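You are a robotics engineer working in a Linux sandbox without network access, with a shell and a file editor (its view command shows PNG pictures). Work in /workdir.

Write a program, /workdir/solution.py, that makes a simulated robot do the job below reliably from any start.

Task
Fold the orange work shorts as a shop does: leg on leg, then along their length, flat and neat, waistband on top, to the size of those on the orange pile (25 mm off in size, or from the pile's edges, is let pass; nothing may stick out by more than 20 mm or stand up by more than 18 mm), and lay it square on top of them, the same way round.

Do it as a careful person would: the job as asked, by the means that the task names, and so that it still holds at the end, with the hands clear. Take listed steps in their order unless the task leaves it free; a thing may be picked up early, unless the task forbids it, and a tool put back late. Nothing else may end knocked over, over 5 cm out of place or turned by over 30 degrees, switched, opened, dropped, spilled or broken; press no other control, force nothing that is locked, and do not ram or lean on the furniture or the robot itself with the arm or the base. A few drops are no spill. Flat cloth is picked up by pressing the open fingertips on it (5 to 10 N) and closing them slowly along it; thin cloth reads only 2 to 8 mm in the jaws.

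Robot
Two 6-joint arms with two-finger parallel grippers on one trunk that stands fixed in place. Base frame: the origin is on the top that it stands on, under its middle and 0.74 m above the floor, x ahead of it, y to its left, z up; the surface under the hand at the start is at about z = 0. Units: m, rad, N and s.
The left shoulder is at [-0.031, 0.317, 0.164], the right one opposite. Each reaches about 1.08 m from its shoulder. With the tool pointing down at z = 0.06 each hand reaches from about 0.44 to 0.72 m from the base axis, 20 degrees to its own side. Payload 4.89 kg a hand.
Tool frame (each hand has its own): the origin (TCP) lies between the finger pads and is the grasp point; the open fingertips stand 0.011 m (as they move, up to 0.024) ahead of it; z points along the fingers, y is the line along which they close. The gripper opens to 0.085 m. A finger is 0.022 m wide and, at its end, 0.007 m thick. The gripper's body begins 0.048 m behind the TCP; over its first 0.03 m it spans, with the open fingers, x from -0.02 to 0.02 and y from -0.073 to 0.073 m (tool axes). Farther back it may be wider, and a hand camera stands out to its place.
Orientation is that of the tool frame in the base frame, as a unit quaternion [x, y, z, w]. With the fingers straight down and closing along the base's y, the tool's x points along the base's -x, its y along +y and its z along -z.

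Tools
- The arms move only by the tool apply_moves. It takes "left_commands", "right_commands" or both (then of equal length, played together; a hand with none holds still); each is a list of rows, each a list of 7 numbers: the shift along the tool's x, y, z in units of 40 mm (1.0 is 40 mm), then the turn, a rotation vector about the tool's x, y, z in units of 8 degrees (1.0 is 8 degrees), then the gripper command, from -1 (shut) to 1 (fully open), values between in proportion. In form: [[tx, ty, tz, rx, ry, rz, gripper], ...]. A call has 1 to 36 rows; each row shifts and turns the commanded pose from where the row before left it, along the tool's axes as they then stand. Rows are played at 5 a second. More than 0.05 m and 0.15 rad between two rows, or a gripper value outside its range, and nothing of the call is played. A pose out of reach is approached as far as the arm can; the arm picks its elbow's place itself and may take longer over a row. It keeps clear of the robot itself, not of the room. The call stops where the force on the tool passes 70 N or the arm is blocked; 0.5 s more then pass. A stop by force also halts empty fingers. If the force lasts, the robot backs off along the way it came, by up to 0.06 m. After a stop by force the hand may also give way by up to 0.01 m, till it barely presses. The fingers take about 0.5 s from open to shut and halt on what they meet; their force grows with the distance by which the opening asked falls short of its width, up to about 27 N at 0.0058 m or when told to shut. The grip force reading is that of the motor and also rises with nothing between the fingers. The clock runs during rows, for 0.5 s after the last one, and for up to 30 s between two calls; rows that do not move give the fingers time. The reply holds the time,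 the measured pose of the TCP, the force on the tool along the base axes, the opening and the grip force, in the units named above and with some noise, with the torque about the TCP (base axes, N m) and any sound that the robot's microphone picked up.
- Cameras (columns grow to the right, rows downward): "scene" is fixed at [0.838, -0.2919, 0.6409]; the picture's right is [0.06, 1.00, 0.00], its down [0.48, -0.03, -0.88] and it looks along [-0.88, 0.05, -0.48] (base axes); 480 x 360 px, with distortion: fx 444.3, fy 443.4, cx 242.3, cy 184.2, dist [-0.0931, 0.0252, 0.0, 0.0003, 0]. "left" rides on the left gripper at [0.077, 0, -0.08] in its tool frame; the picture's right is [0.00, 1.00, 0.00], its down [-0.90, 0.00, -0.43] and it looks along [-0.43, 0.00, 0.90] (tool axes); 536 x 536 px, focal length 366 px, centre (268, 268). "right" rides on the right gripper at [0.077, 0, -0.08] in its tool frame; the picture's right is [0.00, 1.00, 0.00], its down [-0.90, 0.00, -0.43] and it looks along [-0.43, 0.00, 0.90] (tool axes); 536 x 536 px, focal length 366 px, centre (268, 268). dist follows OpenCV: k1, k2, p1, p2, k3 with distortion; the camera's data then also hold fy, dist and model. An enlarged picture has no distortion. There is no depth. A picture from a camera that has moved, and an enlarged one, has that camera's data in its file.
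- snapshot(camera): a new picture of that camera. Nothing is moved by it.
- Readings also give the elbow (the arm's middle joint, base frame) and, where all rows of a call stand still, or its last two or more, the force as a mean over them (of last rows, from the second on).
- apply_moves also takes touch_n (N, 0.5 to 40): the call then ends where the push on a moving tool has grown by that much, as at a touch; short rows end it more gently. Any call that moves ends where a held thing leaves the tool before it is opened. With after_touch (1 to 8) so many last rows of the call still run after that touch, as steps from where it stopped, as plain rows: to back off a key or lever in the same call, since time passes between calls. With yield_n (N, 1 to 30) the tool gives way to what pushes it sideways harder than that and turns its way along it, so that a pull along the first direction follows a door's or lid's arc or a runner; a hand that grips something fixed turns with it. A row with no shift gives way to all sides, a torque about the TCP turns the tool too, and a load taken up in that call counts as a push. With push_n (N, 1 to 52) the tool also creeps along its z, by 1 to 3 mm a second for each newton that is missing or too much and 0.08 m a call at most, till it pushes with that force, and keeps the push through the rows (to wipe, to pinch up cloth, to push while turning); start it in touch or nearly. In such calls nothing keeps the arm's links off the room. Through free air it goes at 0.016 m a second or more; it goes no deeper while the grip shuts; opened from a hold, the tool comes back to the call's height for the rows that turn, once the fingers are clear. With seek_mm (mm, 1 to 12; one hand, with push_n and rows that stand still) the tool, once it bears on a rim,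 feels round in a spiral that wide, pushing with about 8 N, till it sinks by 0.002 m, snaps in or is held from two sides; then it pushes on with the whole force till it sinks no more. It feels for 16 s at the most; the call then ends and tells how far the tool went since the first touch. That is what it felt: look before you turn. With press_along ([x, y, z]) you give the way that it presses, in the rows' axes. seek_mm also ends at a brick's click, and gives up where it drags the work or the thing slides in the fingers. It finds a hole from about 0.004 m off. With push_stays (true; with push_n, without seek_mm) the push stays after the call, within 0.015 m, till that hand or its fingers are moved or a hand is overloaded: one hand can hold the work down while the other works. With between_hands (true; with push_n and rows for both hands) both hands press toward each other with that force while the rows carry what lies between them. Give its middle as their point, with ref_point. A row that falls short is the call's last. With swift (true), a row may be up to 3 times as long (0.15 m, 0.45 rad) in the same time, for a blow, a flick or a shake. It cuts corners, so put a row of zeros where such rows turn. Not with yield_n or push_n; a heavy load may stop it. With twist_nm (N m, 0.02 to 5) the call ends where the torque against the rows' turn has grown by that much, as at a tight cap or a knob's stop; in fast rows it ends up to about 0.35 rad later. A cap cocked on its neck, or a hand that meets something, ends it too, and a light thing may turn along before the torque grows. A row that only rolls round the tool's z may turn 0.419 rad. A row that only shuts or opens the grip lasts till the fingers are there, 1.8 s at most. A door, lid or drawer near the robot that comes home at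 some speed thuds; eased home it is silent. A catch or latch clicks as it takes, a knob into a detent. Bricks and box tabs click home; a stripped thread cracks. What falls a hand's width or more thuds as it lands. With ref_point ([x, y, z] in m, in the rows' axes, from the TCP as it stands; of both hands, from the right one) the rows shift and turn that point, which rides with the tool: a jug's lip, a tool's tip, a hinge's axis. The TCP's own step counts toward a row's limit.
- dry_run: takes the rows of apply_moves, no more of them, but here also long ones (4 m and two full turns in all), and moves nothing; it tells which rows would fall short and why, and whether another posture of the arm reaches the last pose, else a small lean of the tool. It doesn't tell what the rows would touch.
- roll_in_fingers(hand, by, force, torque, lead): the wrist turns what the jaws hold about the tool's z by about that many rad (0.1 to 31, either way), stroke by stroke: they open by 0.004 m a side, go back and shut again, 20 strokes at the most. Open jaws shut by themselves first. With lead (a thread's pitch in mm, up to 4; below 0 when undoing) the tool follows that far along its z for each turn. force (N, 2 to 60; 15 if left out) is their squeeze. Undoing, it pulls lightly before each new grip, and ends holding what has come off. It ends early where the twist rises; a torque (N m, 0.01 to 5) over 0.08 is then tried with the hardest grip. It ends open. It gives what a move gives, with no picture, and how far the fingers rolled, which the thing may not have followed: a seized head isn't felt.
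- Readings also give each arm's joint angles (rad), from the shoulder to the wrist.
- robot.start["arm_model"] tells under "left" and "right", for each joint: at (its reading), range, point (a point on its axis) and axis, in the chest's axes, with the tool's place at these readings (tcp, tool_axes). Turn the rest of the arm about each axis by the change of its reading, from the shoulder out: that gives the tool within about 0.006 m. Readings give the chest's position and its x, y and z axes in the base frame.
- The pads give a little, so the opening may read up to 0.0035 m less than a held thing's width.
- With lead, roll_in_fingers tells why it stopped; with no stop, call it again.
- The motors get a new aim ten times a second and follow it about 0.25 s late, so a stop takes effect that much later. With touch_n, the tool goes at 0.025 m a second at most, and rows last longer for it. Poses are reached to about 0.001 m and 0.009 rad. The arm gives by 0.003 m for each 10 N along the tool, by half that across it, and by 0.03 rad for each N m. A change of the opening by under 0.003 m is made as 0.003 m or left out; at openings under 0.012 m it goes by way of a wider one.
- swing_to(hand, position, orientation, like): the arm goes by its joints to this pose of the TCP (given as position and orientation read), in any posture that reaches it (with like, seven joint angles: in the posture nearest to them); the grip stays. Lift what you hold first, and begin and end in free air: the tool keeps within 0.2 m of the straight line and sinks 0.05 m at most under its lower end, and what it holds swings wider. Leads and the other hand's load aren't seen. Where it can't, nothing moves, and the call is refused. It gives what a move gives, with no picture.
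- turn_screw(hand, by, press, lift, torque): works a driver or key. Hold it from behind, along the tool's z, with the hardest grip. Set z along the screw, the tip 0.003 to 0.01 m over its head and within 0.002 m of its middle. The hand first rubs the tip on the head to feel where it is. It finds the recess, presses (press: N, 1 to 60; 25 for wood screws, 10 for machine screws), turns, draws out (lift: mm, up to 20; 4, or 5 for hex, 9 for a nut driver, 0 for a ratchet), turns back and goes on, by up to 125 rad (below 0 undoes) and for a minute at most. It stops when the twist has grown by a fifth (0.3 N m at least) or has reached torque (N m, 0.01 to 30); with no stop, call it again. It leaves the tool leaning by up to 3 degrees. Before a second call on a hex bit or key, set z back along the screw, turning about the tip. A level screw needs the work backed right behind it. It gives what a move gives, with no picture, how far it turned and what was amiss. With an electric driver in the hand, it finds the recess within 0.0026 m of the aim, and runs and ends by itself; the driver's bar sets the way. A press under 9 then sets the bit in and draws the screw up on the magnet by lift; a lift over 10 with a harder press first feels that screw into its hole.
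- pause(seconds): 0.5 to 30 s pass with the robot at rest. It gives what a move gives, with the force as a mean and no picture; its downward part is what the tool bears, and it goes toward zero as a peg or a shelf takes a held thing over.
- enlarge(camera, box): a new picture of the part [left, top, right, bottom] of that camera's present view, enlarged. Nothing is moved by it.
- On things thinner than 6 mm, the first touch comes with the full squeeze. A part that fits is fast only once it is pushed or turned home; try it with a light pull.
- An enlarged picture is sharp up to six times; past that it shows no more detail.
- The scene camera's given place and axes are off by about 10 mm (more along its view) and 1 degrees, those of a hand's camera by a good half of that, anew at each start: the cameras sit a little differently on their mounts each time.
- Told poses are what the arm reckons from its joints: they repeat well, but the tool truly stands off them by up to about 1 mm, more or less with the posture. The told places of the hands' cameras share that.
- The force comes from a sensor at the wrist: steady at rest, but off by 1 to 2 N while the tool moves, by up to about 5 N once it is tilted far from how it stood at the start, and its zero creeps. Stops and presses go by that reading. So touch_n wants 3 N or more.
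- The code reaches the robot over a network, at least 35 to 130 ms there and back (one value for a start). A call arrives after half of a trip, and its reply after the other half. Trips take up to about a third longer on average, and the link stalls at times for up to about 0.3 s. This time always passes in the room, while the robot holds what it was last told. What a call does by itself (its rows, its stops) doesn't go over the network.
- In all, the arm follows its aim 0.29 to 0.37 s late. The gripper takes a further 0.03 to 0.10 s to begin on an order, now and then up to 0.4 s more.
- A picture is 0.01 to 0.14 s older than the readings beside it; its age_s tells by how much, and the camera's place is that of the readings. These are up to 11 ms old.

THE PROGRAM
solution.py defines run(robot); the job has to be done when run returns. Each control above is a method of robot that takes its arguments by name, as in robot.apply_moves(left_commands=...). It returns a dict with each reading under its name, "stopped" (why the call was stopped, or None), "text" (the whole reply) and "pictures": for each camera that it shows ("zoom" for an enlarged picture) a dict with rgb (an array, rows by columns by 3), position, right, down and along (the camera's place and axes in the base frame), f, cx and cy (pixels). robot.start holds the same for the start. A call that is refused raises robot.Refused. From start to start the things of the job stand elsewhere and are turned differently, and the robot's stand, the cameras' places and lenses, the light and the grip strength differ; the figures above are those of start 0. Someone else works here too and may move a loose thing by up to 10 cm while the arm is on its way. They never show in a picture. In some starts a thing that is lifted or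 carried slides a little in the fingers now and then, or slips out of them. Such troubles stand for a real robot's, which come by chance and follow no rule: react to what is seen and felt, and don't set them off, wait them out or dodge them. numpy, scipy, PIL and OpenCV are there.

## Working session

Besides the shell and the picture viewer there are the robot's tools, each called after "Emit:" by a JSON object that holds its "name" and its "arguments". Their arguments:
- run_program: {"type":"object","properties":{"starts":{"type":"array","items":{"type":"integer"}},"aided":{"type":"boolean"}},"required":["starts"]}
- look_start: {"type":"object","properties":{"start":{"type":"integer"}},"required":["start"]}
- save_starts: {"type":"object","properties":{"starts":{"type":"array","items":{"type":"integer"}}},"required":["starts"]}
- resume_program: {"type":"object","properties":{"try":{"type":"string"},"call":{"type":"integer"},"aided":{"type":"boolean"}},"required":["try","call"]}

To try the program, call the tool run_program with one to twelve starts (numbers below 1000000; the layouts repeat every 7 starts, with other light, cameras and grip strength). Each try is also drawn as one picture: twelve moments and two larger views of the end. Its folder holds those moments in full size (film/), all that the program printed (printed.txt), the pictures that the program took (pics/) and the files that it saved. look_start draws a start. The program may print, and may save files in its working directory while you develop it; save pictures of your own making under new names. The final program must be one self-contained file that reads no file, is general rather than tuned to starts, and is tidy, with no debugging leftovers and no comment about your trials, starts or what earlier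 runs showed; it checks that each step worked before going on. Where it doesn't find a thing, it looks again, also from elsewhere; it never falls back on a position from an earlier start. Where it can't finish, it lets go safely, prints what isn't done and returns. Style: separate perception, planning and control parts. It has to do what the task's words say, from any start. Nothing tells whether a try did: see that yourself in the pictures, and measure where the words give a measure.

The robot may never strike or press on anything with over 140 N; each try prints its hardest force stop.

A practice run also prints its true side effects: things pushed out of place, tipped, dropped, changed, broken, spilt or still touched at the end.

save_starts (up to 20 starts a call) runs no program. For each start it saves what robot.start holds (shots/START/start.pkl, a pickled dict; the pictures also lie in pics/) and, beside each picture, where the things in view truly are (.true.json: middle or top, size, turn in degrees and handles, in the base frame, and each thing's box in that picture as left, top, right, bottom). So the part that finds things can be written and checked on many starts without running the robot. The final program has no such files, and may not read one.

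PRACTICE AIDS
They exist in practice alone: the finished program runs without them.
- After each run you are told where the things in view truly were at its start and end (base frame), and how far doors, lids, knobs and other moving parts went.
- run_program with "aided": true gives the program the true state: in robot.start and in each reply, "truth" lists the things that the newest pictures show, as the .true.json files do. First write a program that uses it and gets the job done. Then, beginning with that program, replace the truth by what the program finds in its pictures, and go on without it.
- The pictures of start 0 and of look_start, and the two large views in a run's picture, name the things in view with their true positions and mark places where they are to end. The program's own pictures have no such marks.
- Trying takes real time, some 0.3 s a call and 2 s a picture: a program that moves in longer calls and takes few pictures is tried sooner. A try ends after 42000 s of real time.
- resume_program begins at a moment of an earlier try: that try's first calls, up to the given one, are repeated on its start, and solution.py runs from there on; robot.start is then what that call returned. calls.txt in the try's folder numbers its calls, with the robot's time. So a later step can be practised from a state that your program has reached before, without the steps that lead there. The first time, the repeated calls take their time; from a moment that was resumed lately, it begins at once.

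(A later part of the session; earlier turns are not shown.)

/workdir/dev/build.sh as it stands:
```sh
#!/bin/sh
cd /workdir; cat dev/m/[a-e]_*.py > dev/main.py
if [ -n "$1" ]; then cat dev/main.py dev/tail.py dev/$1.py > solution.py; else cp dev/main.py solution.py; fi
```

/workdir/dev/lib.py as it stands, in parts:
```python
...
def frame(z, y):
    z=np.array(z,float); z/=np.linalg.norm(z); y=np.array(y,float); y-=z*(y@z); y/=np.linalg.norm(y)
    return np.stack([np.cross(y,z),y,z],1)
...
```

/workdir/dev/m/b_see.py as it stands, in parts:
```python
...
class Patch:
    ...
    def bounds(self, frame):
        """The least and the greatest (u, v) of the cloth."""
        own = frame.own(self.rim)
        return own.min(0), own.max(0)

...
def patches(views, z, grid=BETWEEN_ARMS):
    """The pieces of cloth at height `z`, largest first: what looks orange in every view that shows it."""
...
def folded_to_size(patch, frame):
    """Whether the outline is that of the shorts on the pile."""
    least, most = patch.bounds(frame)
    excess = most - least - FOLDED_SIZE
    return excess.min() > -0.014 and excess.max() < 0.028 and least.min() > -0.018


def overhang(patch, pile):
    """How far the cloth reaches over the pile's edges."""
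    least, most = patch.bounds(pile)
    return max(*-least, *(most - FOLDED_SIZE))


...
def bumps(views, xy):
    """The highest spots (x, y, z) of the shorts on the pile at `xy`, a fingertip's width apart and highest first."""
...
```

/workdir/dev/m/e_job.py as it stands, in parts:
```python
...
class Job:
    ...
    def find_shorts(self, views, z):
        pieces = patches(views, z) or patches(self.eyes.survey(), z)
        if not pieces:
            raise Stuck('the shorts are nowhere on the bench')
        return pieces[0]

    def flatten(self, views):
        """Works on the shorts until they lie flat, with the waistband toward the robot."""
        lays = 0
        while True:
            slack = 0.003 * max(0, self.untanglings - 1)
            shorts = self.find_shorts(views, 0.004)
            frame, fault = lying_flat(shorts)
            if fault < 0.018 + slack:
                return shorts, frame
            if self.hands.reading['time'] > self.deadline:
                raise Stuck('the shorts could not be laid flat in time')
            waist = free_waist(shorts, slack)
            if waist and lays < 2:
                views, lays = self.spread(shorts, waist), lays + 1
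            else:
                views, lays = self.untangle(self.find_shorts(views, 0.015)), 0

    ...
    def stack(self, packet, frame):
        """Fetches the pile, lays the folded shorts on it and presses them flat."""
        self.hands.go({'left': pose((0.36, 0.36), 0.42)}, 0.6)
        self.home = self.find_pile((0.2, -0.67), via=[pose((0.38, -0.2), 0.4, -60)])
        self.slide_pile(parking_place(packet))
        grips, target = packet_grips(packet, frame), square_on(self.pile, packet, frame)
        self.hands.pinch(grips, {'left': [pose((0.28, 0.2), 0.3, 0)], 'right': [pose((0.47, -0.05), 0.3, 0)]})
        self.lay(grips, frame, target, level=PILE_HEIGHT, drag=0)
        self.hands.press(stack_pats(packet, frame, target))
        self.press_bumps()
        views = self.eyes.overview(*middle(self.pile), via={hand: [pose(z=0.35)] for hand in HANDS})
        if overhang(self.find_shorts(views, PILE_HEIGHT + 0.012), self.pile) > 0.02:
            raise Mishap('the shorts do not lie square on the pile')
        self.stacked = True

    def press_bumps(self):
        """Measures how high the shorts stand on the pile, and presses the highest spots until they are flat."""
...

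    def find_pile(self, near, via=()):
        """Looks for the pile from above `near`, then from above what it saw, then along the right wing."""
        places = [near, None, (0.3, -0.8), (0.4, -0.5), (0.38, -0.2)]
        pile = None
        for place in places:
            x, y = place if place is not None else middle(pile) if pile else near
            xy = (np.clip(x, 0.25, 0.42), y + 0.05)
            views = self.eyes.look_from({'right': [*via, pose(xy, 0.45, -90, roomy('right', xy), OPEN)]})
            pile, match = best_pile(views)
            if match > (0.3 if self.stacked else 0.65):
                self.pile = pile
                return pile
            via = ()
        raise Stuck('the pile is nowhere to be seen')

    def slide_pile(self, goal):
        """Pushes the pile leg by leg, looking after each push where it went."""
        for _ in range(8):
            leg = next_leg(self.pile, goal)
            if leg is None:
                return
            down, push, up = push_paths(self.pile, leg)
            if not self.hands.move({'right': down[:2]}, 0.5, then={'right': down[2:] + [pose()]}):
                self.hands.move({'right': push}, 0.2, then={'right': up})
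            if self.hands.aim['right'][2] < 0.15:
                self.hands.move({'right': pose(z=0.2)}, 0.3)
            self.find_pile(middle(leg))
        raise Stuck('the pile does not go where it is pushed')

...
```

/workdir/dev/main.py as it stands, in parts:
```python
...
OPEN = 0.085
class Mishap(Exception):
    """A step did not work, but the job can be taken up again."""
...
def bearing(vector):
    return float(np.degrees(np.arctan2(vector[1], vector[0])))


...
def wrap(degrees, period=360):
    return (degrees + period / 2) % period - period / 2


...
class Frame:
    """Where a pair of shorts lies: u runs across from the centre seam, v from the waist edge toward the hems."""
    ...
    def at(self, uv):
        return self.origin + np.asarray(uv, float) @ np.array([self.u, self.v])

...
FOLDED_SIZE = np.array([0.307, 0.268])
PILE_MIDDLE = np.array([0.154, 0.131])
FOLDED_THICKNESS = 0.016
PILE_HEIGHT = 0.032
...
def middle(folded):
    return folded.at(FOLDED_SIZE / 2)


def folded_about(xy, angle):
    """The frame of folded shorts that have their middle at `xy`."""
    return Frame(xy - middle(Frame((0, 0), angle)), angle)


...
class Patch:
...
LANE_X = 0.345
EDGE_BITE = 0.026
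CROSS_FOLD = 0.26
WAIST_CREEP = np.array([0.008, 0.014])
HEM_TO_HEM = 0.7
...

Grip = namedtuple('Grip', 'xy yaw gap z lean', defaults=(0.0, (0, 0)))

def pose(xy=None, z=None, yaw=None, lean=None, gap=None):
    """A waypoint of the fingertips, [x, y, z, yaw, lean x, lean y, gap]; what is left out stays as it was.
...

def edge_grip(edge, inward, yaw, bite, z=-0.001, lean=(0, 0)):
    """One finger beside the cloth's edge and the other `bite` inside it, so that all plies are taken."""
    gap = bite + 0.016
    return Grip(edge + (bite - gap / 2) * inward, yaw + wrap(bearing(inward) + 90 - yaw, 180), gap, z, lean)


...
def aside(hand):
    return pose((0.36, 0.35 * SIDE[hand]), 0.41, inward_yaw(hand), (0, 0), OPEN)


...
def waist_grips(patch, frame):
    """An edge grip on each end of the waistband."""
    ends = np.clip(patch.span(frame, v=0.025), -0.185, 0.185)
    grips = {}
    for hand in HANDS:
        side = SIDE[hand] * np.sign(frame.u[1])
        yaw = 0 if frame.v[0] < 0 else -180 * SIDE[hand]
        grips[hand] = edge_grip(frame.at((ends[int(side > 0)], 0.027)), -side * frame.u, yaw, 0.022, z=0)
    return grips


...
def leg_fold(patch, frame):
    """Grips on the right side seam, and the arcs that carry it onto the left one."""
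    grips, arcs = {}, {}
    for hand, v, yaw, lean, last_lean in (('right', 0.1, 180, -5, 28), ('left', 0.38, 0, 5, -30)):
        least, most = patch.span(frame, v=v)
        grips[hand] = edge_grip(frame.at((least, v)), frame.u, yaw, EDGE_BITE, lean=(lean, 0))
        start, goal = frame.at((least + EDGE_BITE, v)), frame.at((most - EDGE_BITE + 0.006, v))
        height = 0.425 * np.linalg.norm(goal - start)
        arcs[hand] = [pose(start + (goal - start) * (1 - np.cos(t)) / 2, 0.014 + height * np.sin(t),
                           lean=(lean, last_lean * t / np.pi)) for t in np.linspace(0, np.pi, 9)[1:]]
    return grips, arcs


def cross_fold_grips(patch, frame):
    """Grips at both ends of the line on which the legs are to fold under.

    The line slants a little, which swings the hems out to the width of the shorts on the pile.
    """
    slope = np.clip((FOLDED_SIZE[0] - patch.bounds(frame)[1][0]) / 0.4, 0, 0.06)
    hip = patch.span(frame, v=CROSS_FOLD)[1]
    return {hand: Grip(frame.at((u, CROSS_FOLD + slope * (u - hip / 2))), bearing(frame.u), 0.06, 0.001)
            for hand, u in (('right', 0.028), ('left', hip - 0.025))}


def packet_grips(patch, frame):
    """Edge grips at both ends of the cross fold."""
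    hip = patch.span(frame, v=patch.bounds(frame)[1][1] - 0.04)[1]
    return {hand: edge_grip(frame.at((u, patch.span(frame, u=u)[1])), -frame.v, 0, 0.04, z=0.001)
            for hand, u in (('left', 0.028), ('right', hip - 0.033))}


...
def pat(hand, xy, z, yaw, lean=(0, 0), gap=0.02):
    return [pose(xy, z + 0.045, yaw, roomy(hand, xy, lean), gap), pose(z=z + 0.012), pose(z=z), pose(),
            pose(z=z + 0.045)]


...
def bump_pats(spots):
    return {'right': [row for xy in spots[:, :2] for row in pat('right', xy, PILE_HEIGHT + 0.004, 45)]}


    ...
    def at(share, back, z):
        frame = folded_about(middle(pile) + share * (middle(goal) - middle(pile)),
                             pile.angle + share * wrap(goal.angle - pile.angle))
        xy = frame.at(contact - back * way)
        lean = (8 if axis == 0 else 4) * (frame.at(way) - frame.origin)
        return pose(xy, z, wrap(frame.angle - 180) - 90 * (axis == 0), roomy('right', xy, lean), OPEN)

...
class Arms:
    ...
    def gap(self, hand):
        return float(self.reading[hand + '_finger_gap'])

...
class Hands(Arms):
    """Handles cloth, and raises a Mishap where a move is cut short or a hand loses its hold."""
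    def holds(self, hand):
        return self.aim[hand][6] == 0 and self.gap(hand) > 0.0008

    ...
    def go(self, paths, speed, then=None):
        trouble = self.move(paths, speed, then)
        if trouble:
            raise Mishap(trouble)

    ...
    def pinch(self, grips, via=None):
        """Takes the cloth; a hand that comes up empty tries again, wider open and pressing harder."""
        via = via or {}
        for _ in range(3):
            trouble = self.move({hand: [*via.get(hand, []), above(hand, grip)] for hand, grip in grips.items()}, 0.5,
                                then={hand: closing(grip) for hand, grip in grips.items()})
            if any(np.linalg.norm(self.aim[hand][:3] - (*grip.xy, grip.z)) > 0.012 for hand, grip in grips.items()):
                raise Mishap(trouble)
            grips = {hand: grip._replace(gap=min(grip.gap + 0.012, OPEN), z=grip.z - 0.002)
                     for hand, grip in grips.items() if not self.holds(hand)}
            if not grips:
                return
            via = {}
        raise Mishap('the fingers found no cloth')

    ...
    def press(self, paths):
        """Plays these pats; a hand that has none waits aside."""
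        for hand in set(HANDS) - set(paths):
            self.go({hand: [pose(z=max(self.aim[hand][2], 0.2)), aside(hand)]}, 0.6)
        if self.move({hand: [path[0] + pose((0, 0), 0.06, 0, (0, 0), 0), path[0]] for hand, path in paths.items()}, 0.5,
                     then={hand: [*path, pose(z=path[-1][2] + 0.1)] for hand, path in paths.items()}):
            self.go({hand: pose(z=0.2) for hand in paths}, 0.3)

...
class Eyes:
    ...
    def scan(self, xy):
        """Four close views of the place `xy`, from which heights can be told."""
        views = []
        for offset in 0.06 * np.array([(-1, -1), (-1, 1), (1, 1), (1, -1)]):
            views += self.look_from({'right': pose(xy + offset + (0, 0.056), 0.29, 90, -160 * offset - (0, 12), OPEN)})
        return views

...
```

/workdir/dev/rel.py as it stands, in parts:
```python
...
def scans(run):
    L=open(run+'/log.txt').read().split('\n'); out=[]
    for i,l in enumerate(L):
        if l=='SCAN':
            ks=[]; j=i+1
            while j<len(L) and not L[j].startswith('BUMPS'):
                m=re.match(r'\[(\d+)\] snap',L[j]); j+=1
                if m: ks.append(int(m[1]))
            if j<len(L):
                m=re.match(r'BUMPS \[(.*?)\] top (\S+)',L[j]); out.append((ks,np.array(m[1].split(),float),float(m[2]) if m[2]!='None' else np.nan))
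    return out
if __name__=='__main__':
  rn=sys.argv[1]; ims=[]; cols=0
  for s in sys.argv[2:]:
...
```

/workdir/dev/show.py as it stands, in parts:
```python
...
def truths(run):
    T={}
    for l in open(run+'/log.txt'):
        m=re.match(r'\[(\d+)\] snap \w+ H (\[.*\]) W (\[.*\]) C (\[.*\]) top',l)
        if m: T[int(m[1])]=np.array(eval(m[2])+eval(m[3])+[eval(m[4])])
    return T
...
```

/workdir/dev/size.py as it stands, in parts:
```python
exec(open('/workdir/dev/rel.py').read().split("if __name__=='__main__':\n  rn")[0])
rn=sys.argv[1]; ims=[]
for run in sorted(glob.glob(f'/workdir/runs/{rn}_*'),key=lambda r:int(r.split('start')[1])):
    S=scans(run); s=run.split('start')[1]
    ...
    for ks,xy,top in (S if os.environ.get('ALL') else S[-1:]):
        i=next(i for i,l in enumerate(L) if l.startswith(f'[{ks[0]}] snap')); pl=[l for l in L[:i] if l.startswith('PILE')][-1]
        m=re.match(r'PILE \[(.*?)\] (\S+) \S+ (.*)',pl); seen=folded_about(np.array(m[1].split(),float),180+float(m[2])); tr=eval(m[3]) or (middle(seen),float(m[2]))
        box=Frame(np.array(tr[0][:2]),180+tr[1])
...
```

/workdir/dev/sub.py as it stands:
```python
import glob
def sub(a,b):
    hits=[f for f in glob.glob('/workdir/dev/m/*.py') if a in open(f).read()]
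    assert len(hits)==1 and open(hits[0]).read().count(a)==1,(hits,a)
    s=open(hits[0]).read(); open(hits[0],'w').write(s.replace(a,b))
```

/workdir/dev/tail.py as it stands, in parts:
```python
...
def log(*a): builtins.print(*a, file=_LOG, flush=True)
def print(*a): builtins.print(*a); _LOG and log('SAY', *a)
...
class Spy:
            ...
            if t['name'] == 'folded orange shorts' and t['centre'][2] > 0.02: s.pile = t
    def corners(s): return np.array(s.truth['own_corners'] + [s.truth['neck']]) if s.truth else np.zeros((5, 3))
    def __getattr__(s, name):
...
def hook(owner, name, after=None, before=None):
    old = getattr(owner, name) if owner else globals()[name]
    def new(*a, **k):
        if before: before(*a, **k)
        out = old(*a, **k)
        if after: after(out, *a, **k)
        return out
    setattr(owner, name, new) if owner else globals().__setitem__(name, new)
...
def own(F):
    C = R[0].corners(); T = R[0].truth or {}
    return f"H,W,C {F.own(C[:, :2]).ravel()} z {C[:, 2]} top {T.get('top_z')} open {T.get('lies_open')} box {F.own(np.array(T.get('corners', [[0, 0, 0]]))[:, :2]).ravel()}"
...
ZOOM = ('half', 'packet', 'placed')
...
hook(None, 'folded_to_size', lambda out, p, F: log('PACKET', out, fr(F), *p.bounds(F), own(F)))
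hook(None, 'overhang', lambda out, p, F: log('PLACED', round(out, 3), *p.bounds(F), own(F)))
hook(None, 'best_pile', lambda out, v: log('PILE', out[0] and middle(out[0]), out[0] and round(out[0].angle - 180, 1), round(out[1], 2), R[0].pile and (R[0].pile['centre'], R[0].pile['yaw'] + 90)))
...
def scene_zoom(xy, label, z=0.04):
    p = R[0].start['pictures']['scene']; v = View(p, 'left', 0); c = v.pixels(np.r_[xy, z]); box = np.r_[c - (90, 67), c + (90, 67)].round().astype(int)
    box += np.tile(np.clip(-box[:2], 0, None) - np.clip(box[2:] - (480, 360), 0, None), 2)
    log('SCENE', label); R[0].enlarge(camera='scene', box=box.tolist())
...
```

View /workdir/pics/a.png

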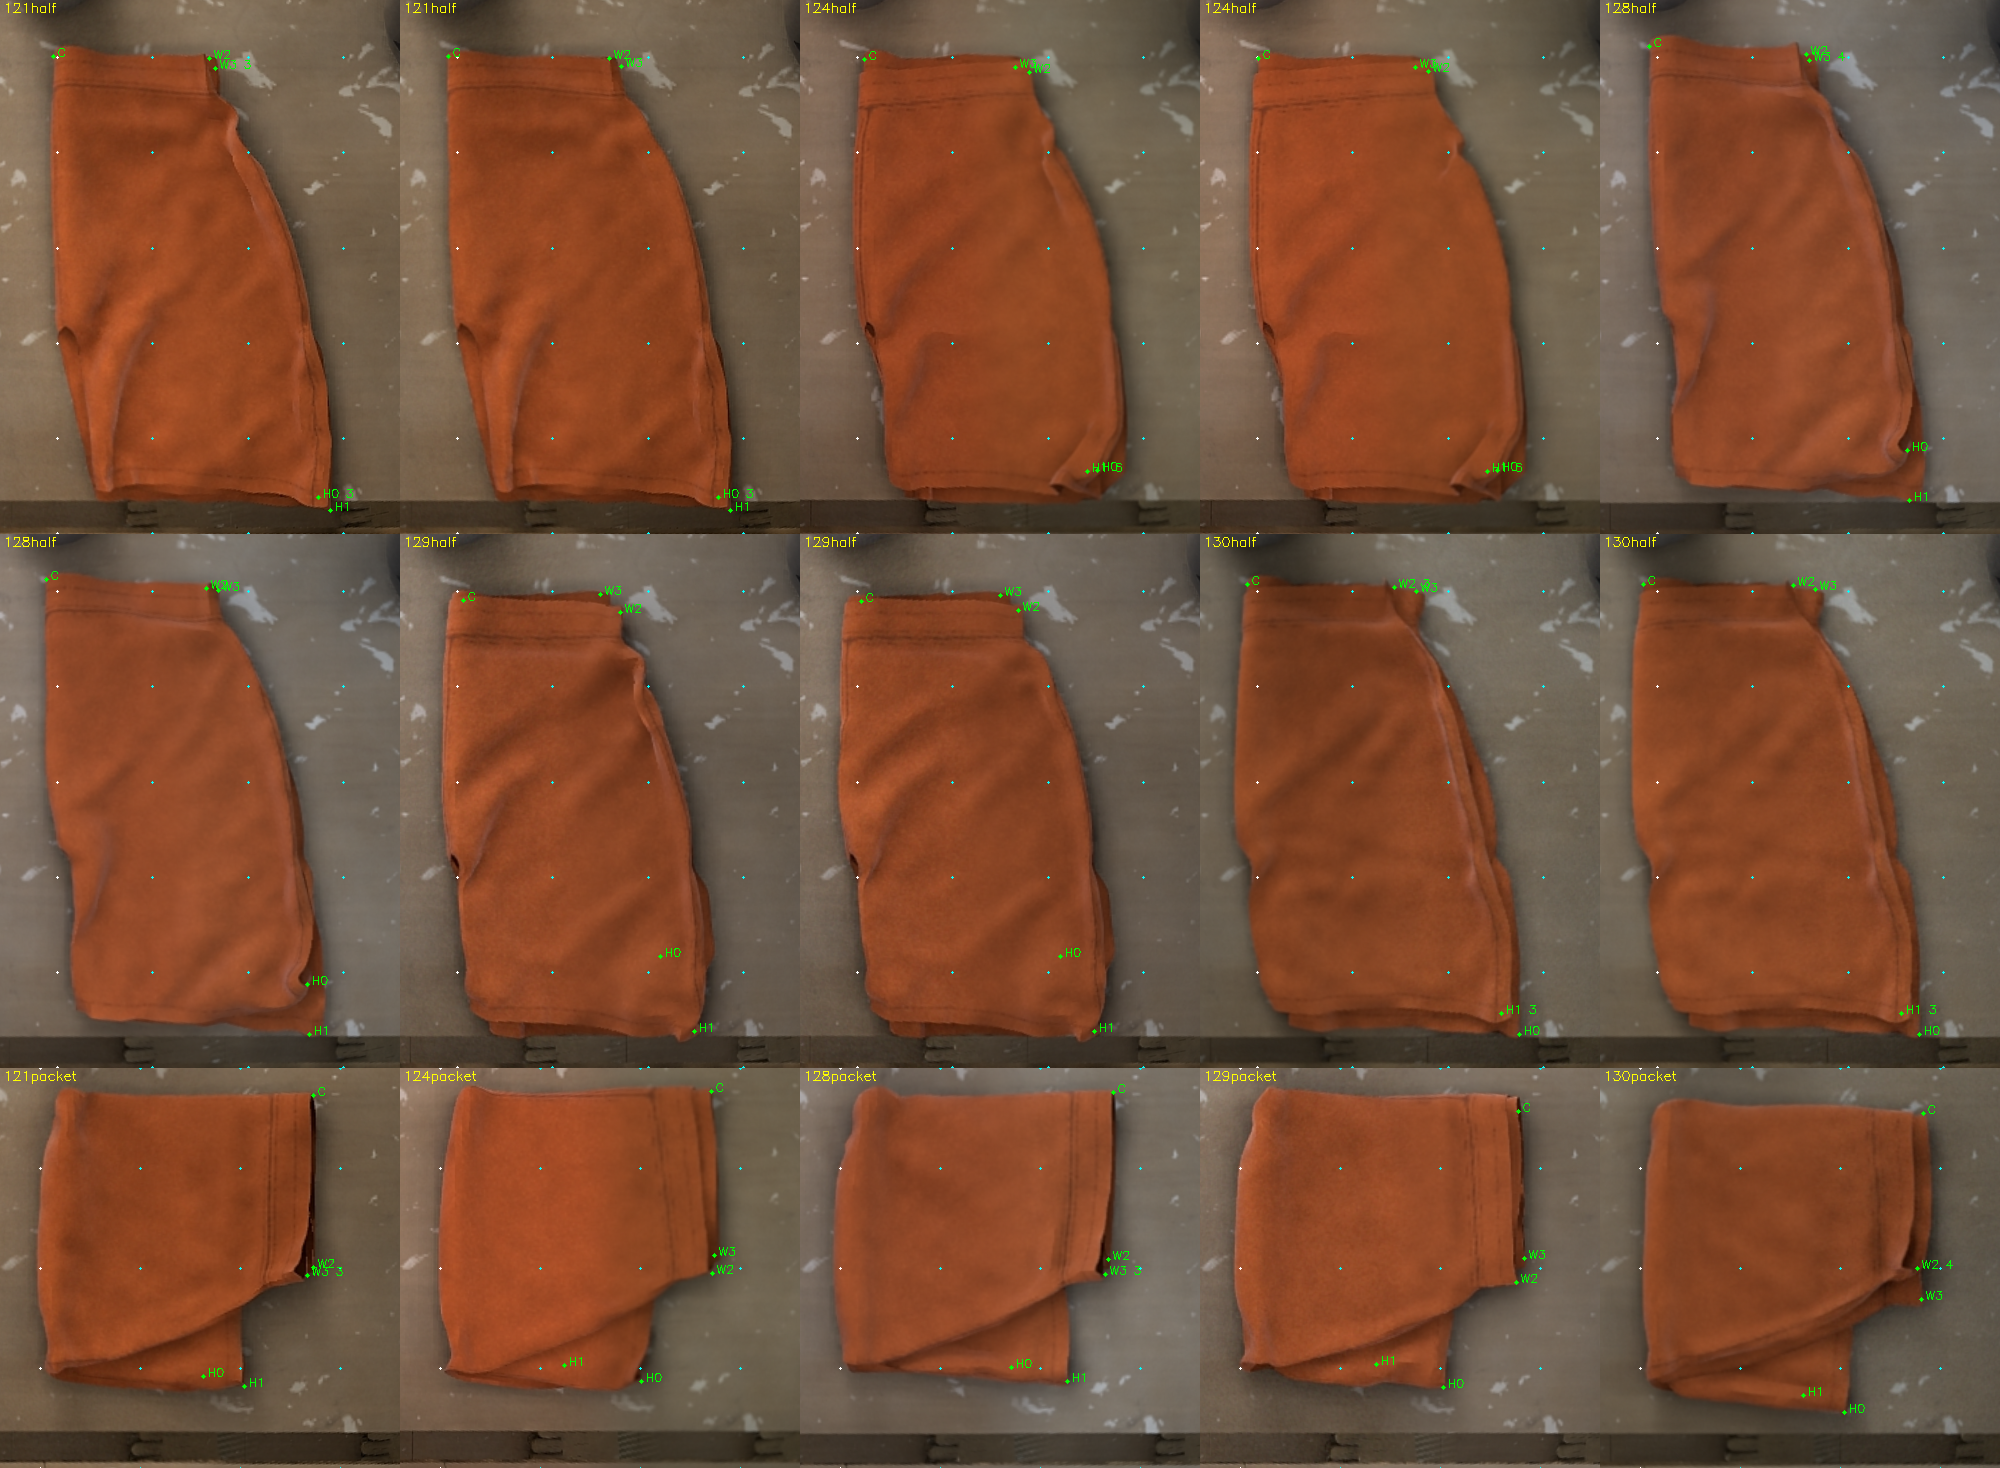

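```bash
cd /workdir && python3 - <<'E'
exec(open('/workdir/dev/sub.py').read())
sub("CROSS_FOLD = 0.26\n","CROSS_FOLD = 0.251\n")
sub("PILE_MIDDLE = np.array([0.154, 0.131])","PILE_MIDDLE = np.array([0.154, 0.129])")
sub("""Grip = namedtuple('Grip', 'xy yaw gap z lean', defaults=(0.0, (0, 0)))""",
    """Grip = namedtuple('Grip', 'xy yaw gap z lean thickness', defaults=(0.0, (0, 0), 0.0))""")
sub("""def edge_grip(edge, inward, yaw, bite, z=-0.001, lean=(0, 0)):""","""def edge_grip(edge, inward, yaw, bite, **rest):""")
sub("""yaw + wrap(bearing(inward) + 90 - yaw, 180), gap, z, lean)""","""yaw + wrap(bearing(inward) + 90 - yaw, 180), gap, **rest)""")
sub("-side * frame.u, yaw, 0.022, z=0)","-side * frame.u, yaw, 0.022)")
sub("frame.u, yaw, EDGE_BITE, lean=(lean, 0))","frame.u, yaw, EDGE_BITE, z=-0.001, lean=(lean, 0))")
sub("""    return {hand: Grip(frame.at((u, CROSS_FOLD + slope * (u - hip / 2))), bearing(frame.u), 0.06, 0.001)
""","""    return {hand: Grip(frame.at((u, CROSS_FOLD + slope * (u - hip / 2))), bearing(frame.u), 0.06, **ALL_PLIES)
""")
sub("-frame.v, 0, 0.04, z=0.001)","-frame.v, 0, 0.043, **ALL_PLIES)")
sub("for hand, u in (('left', 0.028), ('right', hip - 0.033))}","for hand, u in (('left', 0.028), ('right', hip - 0.036))}")
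sub("EDGE_BITE = 0.026\n","EDGE_BITE = 0.026\nALL_PLIES = dict(z=0.001, thickness=0.0066)\n")
sub('''        """Takes the cloth; a hand that comes up empty tries again, wider open and pressing harder."""''',
    '''        """Takes the cloth; a hand that gets too little of it tries again, wider open and pressing harder."""''')
sub('''            grips = {hand: grip._replace(gap=min(grip.gap + 0.012, OPEN), z=grip.z - 0.002)
                     for hand, grip in grips.items() if not self.holds(hand)}
''','''            grips = {hand: grip._replace(gap=min(grip.gap + 0.012, OPEN), z=grip.z - 0.002,
                                         thickness=0.9 * grip.thickness)
                     for hand, grip in grips.items() if not self.holds(hand) or self.gap(hand) < grip.thickness}
''')
sub("raise Mishap('the fingers found no cloth')","raise Mishap('the fingers got no hold of the cloth')")
sub("if fault < 0.018 + slack:","if fault < 0.024 + slack:")
sub('''    excess = most - least - FOLDED_SIZE
    return excess.min() > -0.014 and excess.max() < 0.028 and least.min() > -0.018
''','''    return np.all(np.abs(most - least - FOLDED_SIZE - (0.004, 0)) < (0.022, 0.018)) and least.min() > -0.018
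''')
sub('''def overhang(patch, pile):
    """How far the cloth reaches over the pile's edges."""
    least, most = patch.bounds(pile)
    return max(*-least, *(most - FOLDED_SIZE))
''','''def lies_square(patch, pile):
    """Whether the cloth keeps to the pile's edges and to its size."""
    least, most = patch.bounds(pile)
    return max(*-least, *(most - FOLDED_SIZE)) < 0.02 and max(most - least - FOLDED_SIZE) < 0.024
''')
sub("xy + offset + (0, 0.056)","xy + offset + (0, 0.035)")
sub("    for _ in range(8):\n        top =","    for _ in range(12):\n        top =")
sub('''    return {'right': [row for xy in spots[:, :2] for row in pat('right', xy, PILE_HEIGHT + 0.004, 45)]}''',
    '''    """Presses these spots on the pile, one after the other from left to right."""
    in_turn = spots[np.argsort(-spots[:, 1]), :2]
    return {'right': [row for xy in in_turn for row in pat('right', xy, PILE_HEIGHT, 0, gap=0.014)]}''')
s=open('/workdir/dev/m/e_job.py').read()
a=s.index("        self.press_bumps()\n"); b=s.index("    def find_pile(self")
s=s[:a]+'''        self.smooth()
        self.stacked = True

    def smooth(self):
        """Measures how the shorts lie on the pile, and presses their highest spots until they are flat."""
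        self.hands.go({'left': [pose(z=0.3), aside('left')], 'right': [pose(z=0.3), pose()]}, 0.5)
        for rounds_left in range(4, -1, -1):
            views = self.eyes.scan(middle(self.pile))
            if not lies_square(self.find_shorts(views, PILE_HEIGHT + 0.012), self.pile):
                raise Mishap('the shorts do not lie square on the pile')
            spots = bumps(views, middle(self.pile))
            rise = spots[:, 2] - PILE_HEIGHT - FOLDED_THICKNESS
            if rise[0] < (0.011 if rounds_left else 0.016):
                return
            if rounds_left:
                self.hands.press(bump_pats(spots[rise > 0.01]))
        raise Mishap('the shorts do not lie flat on the pile')

'''+s[b:]
open('/workdir/dev/m/e_job.py','w').write(s)
E
sed -i "s/hook(None, 'overhang', lambda out, p, F: log('PLACED', round(out, 3),/hook(None, 'lies_square', lambda out, p, F: log('PLACED', out,/" dev/tail.py
cat > dev/v21.py <<'E'
def variant(k):
    global PATIENCE, ZOOM
    PATIENCE = 280; ZOOM = ()
    if k % 2:
        _press = Hands.press
        Hands.press = lambda H, paths: None if sys._getframe(1).f_code.co_name == 'stack' else _press(H, paths)
    hook(Job, 'smooth', lambda out, job: scene_zoom(job.pile.at((0.15, 0.1)), 'placed'))
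E
sh dev/build.sh v21; cat > dev/sq.py <<'E'
exec(open('/workdir/dev/rel.py').read().split("if __name__=='__main__':\n  rn")[0])
rn=sys.argv[1]
for run in sorted(glob.glob(f'/workdir/runs/{rn}_*'),key=lambda r:int(r.split('start')[1])):
    S=scans(run); s=run.split('start')[1]
    if not S: continue
    V=views(run); T=truths(run); L=open(run+'/log.txt').read().split('\n'); ks,xy,top=S[-1]
    i=next(i for i,l in enumerate(L) if l.startswith(f'[{ks[0]}] snap')); pl=[l for l in L[:i] if l.startswith('PILE')][-1]
    m=re.match(r'PILE \[(.*?)\] (\S+) \S+ (.*)',pl); seen=folded_about(np.array(m[1].split(),float),180+float(m[2])); tr=eval(m[3]); box=Frame(np.array(tr[0][:2]),180+tr[1])
    p=patches([V[k] for k in ks],PILE_HEIGHT+0.012)[0]; print(s,*p.bounds(seen),np.diff(p.bounds(seen),axis=0))
    e=[l for l in L if l.startswith('END')][0]; a,b=eval('('+e[4:].replace('} {','},{')+')'); end=Frame(np.array(b['centre'][:2]),270+b['yaw'])
    print('   before',box.own(T[ks[-1]][:,:2]).ravel(),'\n   after ',end.own(np.array(a['own_corners']+[a['neck']])[:,:2]).ravel(),b['centre'],b['yaw'])
E
python3 dev/sq.py 020; grep -E '^PILE' runs/020_start1{21,30}/log.txt
```

```text
121 [-0.002 -0.007] [0.302 0.281] [[0.304 0.288]]
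   before [ 0.142 -0.008  0.138 -0.065  0.025 -0.134  0.039 -0.129 -0.149 -0.142] 
   after  [ 0.143 -0.007  0.137 -0.065  0.024 -0.133  0.037 -0.13  -0.15  -0.141] [0.142, -0.687, 0.024] -75.0
124 [-0.003 -0.01 ] [0.302 0.276] [[0.305 0.286]]
   before [ 0.138 -0.054  0.127  0.011  0.045 -0.122  0.018 -0.137 -0.145 -0.14 ] 
   after  [ 0.139 -0.053  0.128  0.012  0.044 -0.125  0.018 -0.137 -0.144 -0.142] [0.136, -0.69, 0.024] -68.0
129 [ 0.001 -0.014] [0.293 0.28 ] [[0.292 0.294]]
   before [ 0.134 -0.066  0.118 -0.01   0.046 -0.127  0.009 -0.145 -0.129 -0.139] 
   after  [ 0.136 -0.065  0.12  -0.008  0.047 -0.128  0.01  -0.143 -0.127 -0.141] [0.112, -0.713, 0.024] -92.0
130 [-0.006 -0.008] [0.302 0.286] [[0.307 0.294]]
   before [ 0.148 -0.06   0.133 -0.007  0.019 -0.123  0.044 -0.129 -0.142 -0.137] 
   after  [ 0.148 -0.06   0.134 -0.008  0.017 -0.124  0.043 -0.128 -0.143 -0.136] [0.213, -0.682, 0.024] -71.0
runs/020_start121/log.txt:PILE [ 0.132 -0.677] 7.3 0.98 ([0.135, -0.678, 0.024], 9.0)
runs/020_start121/log.txt:PILE [ 0.351 -0.652] 6.2 0.95 ([0.356, -0.653, 0.024], 7.0)
runs/020_start121/log.txt:PILE [ 0.353 -0.205] 0.0 0.94 ([0.357, -0.207, 0.024], 1.0)
runs/020_start121/log.txt:PILE [ 0.341 -0.662] -2.8 0.55 ([0.339, -0.662, 0.024], 0.0)
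runs/020_start121/log.txt:PILE [ 0.142 -0.686] 11.9 0.55 ([0.142, -0.687, 0.024], 15.0)
runs/020_start130/log.txt:PILE [ 0.202 -0.673] 13.2 0.87 ([0.206, -0.673, 0.024], 13.0)
runs/020_start130/log.txt:PILE [ 0.351 -0.641] 5.5 0.95 ([0.355, -0.642, 0.024], 6.0)
runs/020_start130/log.txt:PILE [ 0.35  -0.201] 1.0 0.94 ([0.354, -0.203, 0.024], 2.0)
runs/020_start130/log.txt:PILE [ 0.342 -0.652] -2.3 0.52 ([0.34, -0.656, 0.024], 0.0)
runs/020_start130/log.txt:PILE [ 0.213 -0.679] 16.3 0.53 ([0.213, -0.682, 0.024], 19.0)
```

```bash
cd /workdir && ls dev dev/m && cat dev/v21.py && wc -l dev/m/*.py && cat dev/t11.py
```

```text
dev:
build.sh
bw.py
cal.py
dbg.py
e1.py
e10.py
e2.py
e3.py
e4.py
e5.py
e6.py
e7.py
e8.py
e9.py
ev.sh
fake.py
fake2.py
head.py
job.py
kin.py
lib.py
m
main.py
move.py
near.py
old
ov.py
ovg.py
p1.py
p2.py
pilev.py
raw.py
reg.py
rel.py
scene.py
see.py
shape.py
sheet.py
show.py
size.py
sq.py
st.py
st2.py
stagea.py
sub.py
t10.py
t11.py
t8.py
t9.py
tail.py
ten.py
tips.py
tp2.py
v17.py
v18.py
v19.py
v20.py
v21.py
viz.py
ww.py

dev/m:
a_head.py
b_see.py
c_plan.py
d_move.py
e_job.py
def variant(k):
    global PATIENCE, ZOOM
    PATIENCE = 280; ZOOM = ()
    if k % 2:
        _press = Hands.press
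        Hands.press = lambda H, paths: None if sys._getframe(1).f_code.co_name == 'stack' else _press(H, paths)
    hook(Job, 'smooth', lambda out, job: scene_zoom(job.pile.at((0.15, 0.1)), 'placed'))
  113 dev/m/a_head.py
  317 dev/m/b_see.py
  327 dev/m/c_plan.py
  222 dev/m/d_move.py
  241 dev/m/e_job.py
 1220 total
import sys,pickle,os
exec(open('/workdir/solution.py').read()); Rot=Rotation
exec(open('/workdir/dev/kin.py').read())
_src=open('/workdir/dev/fake.py').read(); exec(_src[_src.index('class Fake'):].replace("print('   q',*(s.q[h].round(2) for h in cmd),'  !!!! '+str(bad) if bad else '')","bad={k:v for k,v in worst.items() if 'dq' not in k and v[0]<(float(os.environ.get('PG',0.035)) if k=='pair' else 0.015)}; bad and print('  !!!! '+str(bad),[f.name for f in traceback.extract_stack()[-9:-4] if f.name not in ('call','new','go','move','play','send')])").replace("s.state[h+'_finger_gap']=round(0.0425*(r[6]+1),4)","s.state[h+'_finger_gap']=max(0.006,round(0.0425*(r[6]+1),4))"))
r=Fake(0); r.state['text']=''; r.state['stopped']=None
for h in HANDS: r.start['pictures'].setdefault(h,r.start['pictures']['scene'])
mount_errors=lambda v:{h:np.zeros(6) for h in HANDS}; pickle.dump=lambda *a:0; zooms=lambda *a:0
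E=lambda k,d:eval(os.environ.get(k,d))
HALF=np.r_[[(0,0)],SEAM,[(0.045,0.48),(0,0.29)]]
heap=np.array([(0,-0.25),(0.2,-0.2),(0.21,-0.07),(0,-0.1)])*(1,E('MIR','1'))
M=[[heap]]; PF=[folded_about(np.array(E('P','[0.207,-0.688]')),180+E('Y','6'))]; S=dict(lays=0,trails=0,fail=E('FAIL','0'))
def patches(views,z,grid=BETWEEN_ARMS):
    m=np.zeros(grid.x.shape,np.uint8)
    for p in (M[0] if grid is not RIGHT_WING else [PF[0].at(FOLDED_SHAPE)]): cv2.fillPoly(m,[grid.cells(p).round().astype(np.int32)],1)
    return [Patch(m>0,grid)]
hook(None,'push_paths',lambda out,p,g:PF.__setitem__(0,folded_about(middle(g)+np.random.randn(2)*0.006,g.angle+np.random.randn()*4)))
def _trail(out,holder,xy,guess):
    s=SIDE[holder]; e=out[holder][-1]; LS=E('LS','[0.5]'); L=LS[S['trails']] if S['trails']<len(LS) else 0.705; y=s*max(0.03,abs(e[1])+0.5*e[2]-L); S['trails']+=1; x=E('TX','0.3')
    M[0]=[np.array([(x,y),(x+0.08,y+s*0.15),(0.4,s*0.48),(x-0.08,y+s*0.15)])]
hook(None,'trail_paths',_trail)
relief=lambda v,g,l:0.05+0.012*np.random.rand(*g.x.shape)*(np.abs(PF[0].own(np.stack([g.x,g.y],-1))-FOLDED_SIZE/2)<FOLDED_SIZE/2).all(-1)
_st=Hands.stretch; Hands.stretch=lambda s,most,force:_st(s,most-0.015 if most<0.5 else most,force)
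def ov(*a,**k):
    label=LABELS.get(sys._getframe(2).f_code.co_name)
    if label=='HH' and M[0][0][:,1].min()>0.15: M[0]=[heap+(0.25,0.15)]; return
    if label=='HH': F=Frame((0.47,E('HY','0')),180+E('HA','0')); M[0]=[F.at(HALF),F.at(HALF*(-1,1))]
    if label=='flat':
        S['F']=F=Frame((0.1,E('FY','0')),E('FA','0')); h=HALF*((0.85,1) if E('RELAY','0') and S['lays']==0 else (1,1)); S['lays']+=1; M[0]=[F.at(h),F.at(HALF*(-1,1))]
    if label=='half': M[0]=[S['F'].at(HALF*(1.03,1))]
    if label=='packet': M[0]=[FOLDING_PLACE.at([(0,0),(0.18,0),(0.2,0.07),(0.305,0.07),(0.275,0.272),(0,0.272)])]
    if label=='placed': M[0]=[PF[0].at(FOLDED_SHAPE*(1.3 if S['fail'] else 1,1))]; S['fail']=0
    if label=='placed': z=lambda p:np.c_[PF[0].at(p),np.zeros(len(p))].tolist(); R[0].truth=dict(own_corners=z([(0.29,0.1),(0.3,0.06),(0.18,0),(0.17,0)]),neck=z([(0,0)])[0],corners=z([(0,0),(0,0.26),(0.27,0.26),(0.3,0.06)]),top_z=0)
    if label=='after': M[0]=[heap*(1,E('MIR','1'))+(0.25,0.45)]
    LABEL[0]=label; log('OVER',label)
Eyes.overview=Eyes.overview.__closure__[[c for c in Eyes.overview.__code__.co_freevars].index('old')].cell_contents; hook(Eyes,'overview',before=ov)
_v=variant
def variant(k):
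    global PATIENCE
    _v(k); PATIENCE=900
run(r)
```

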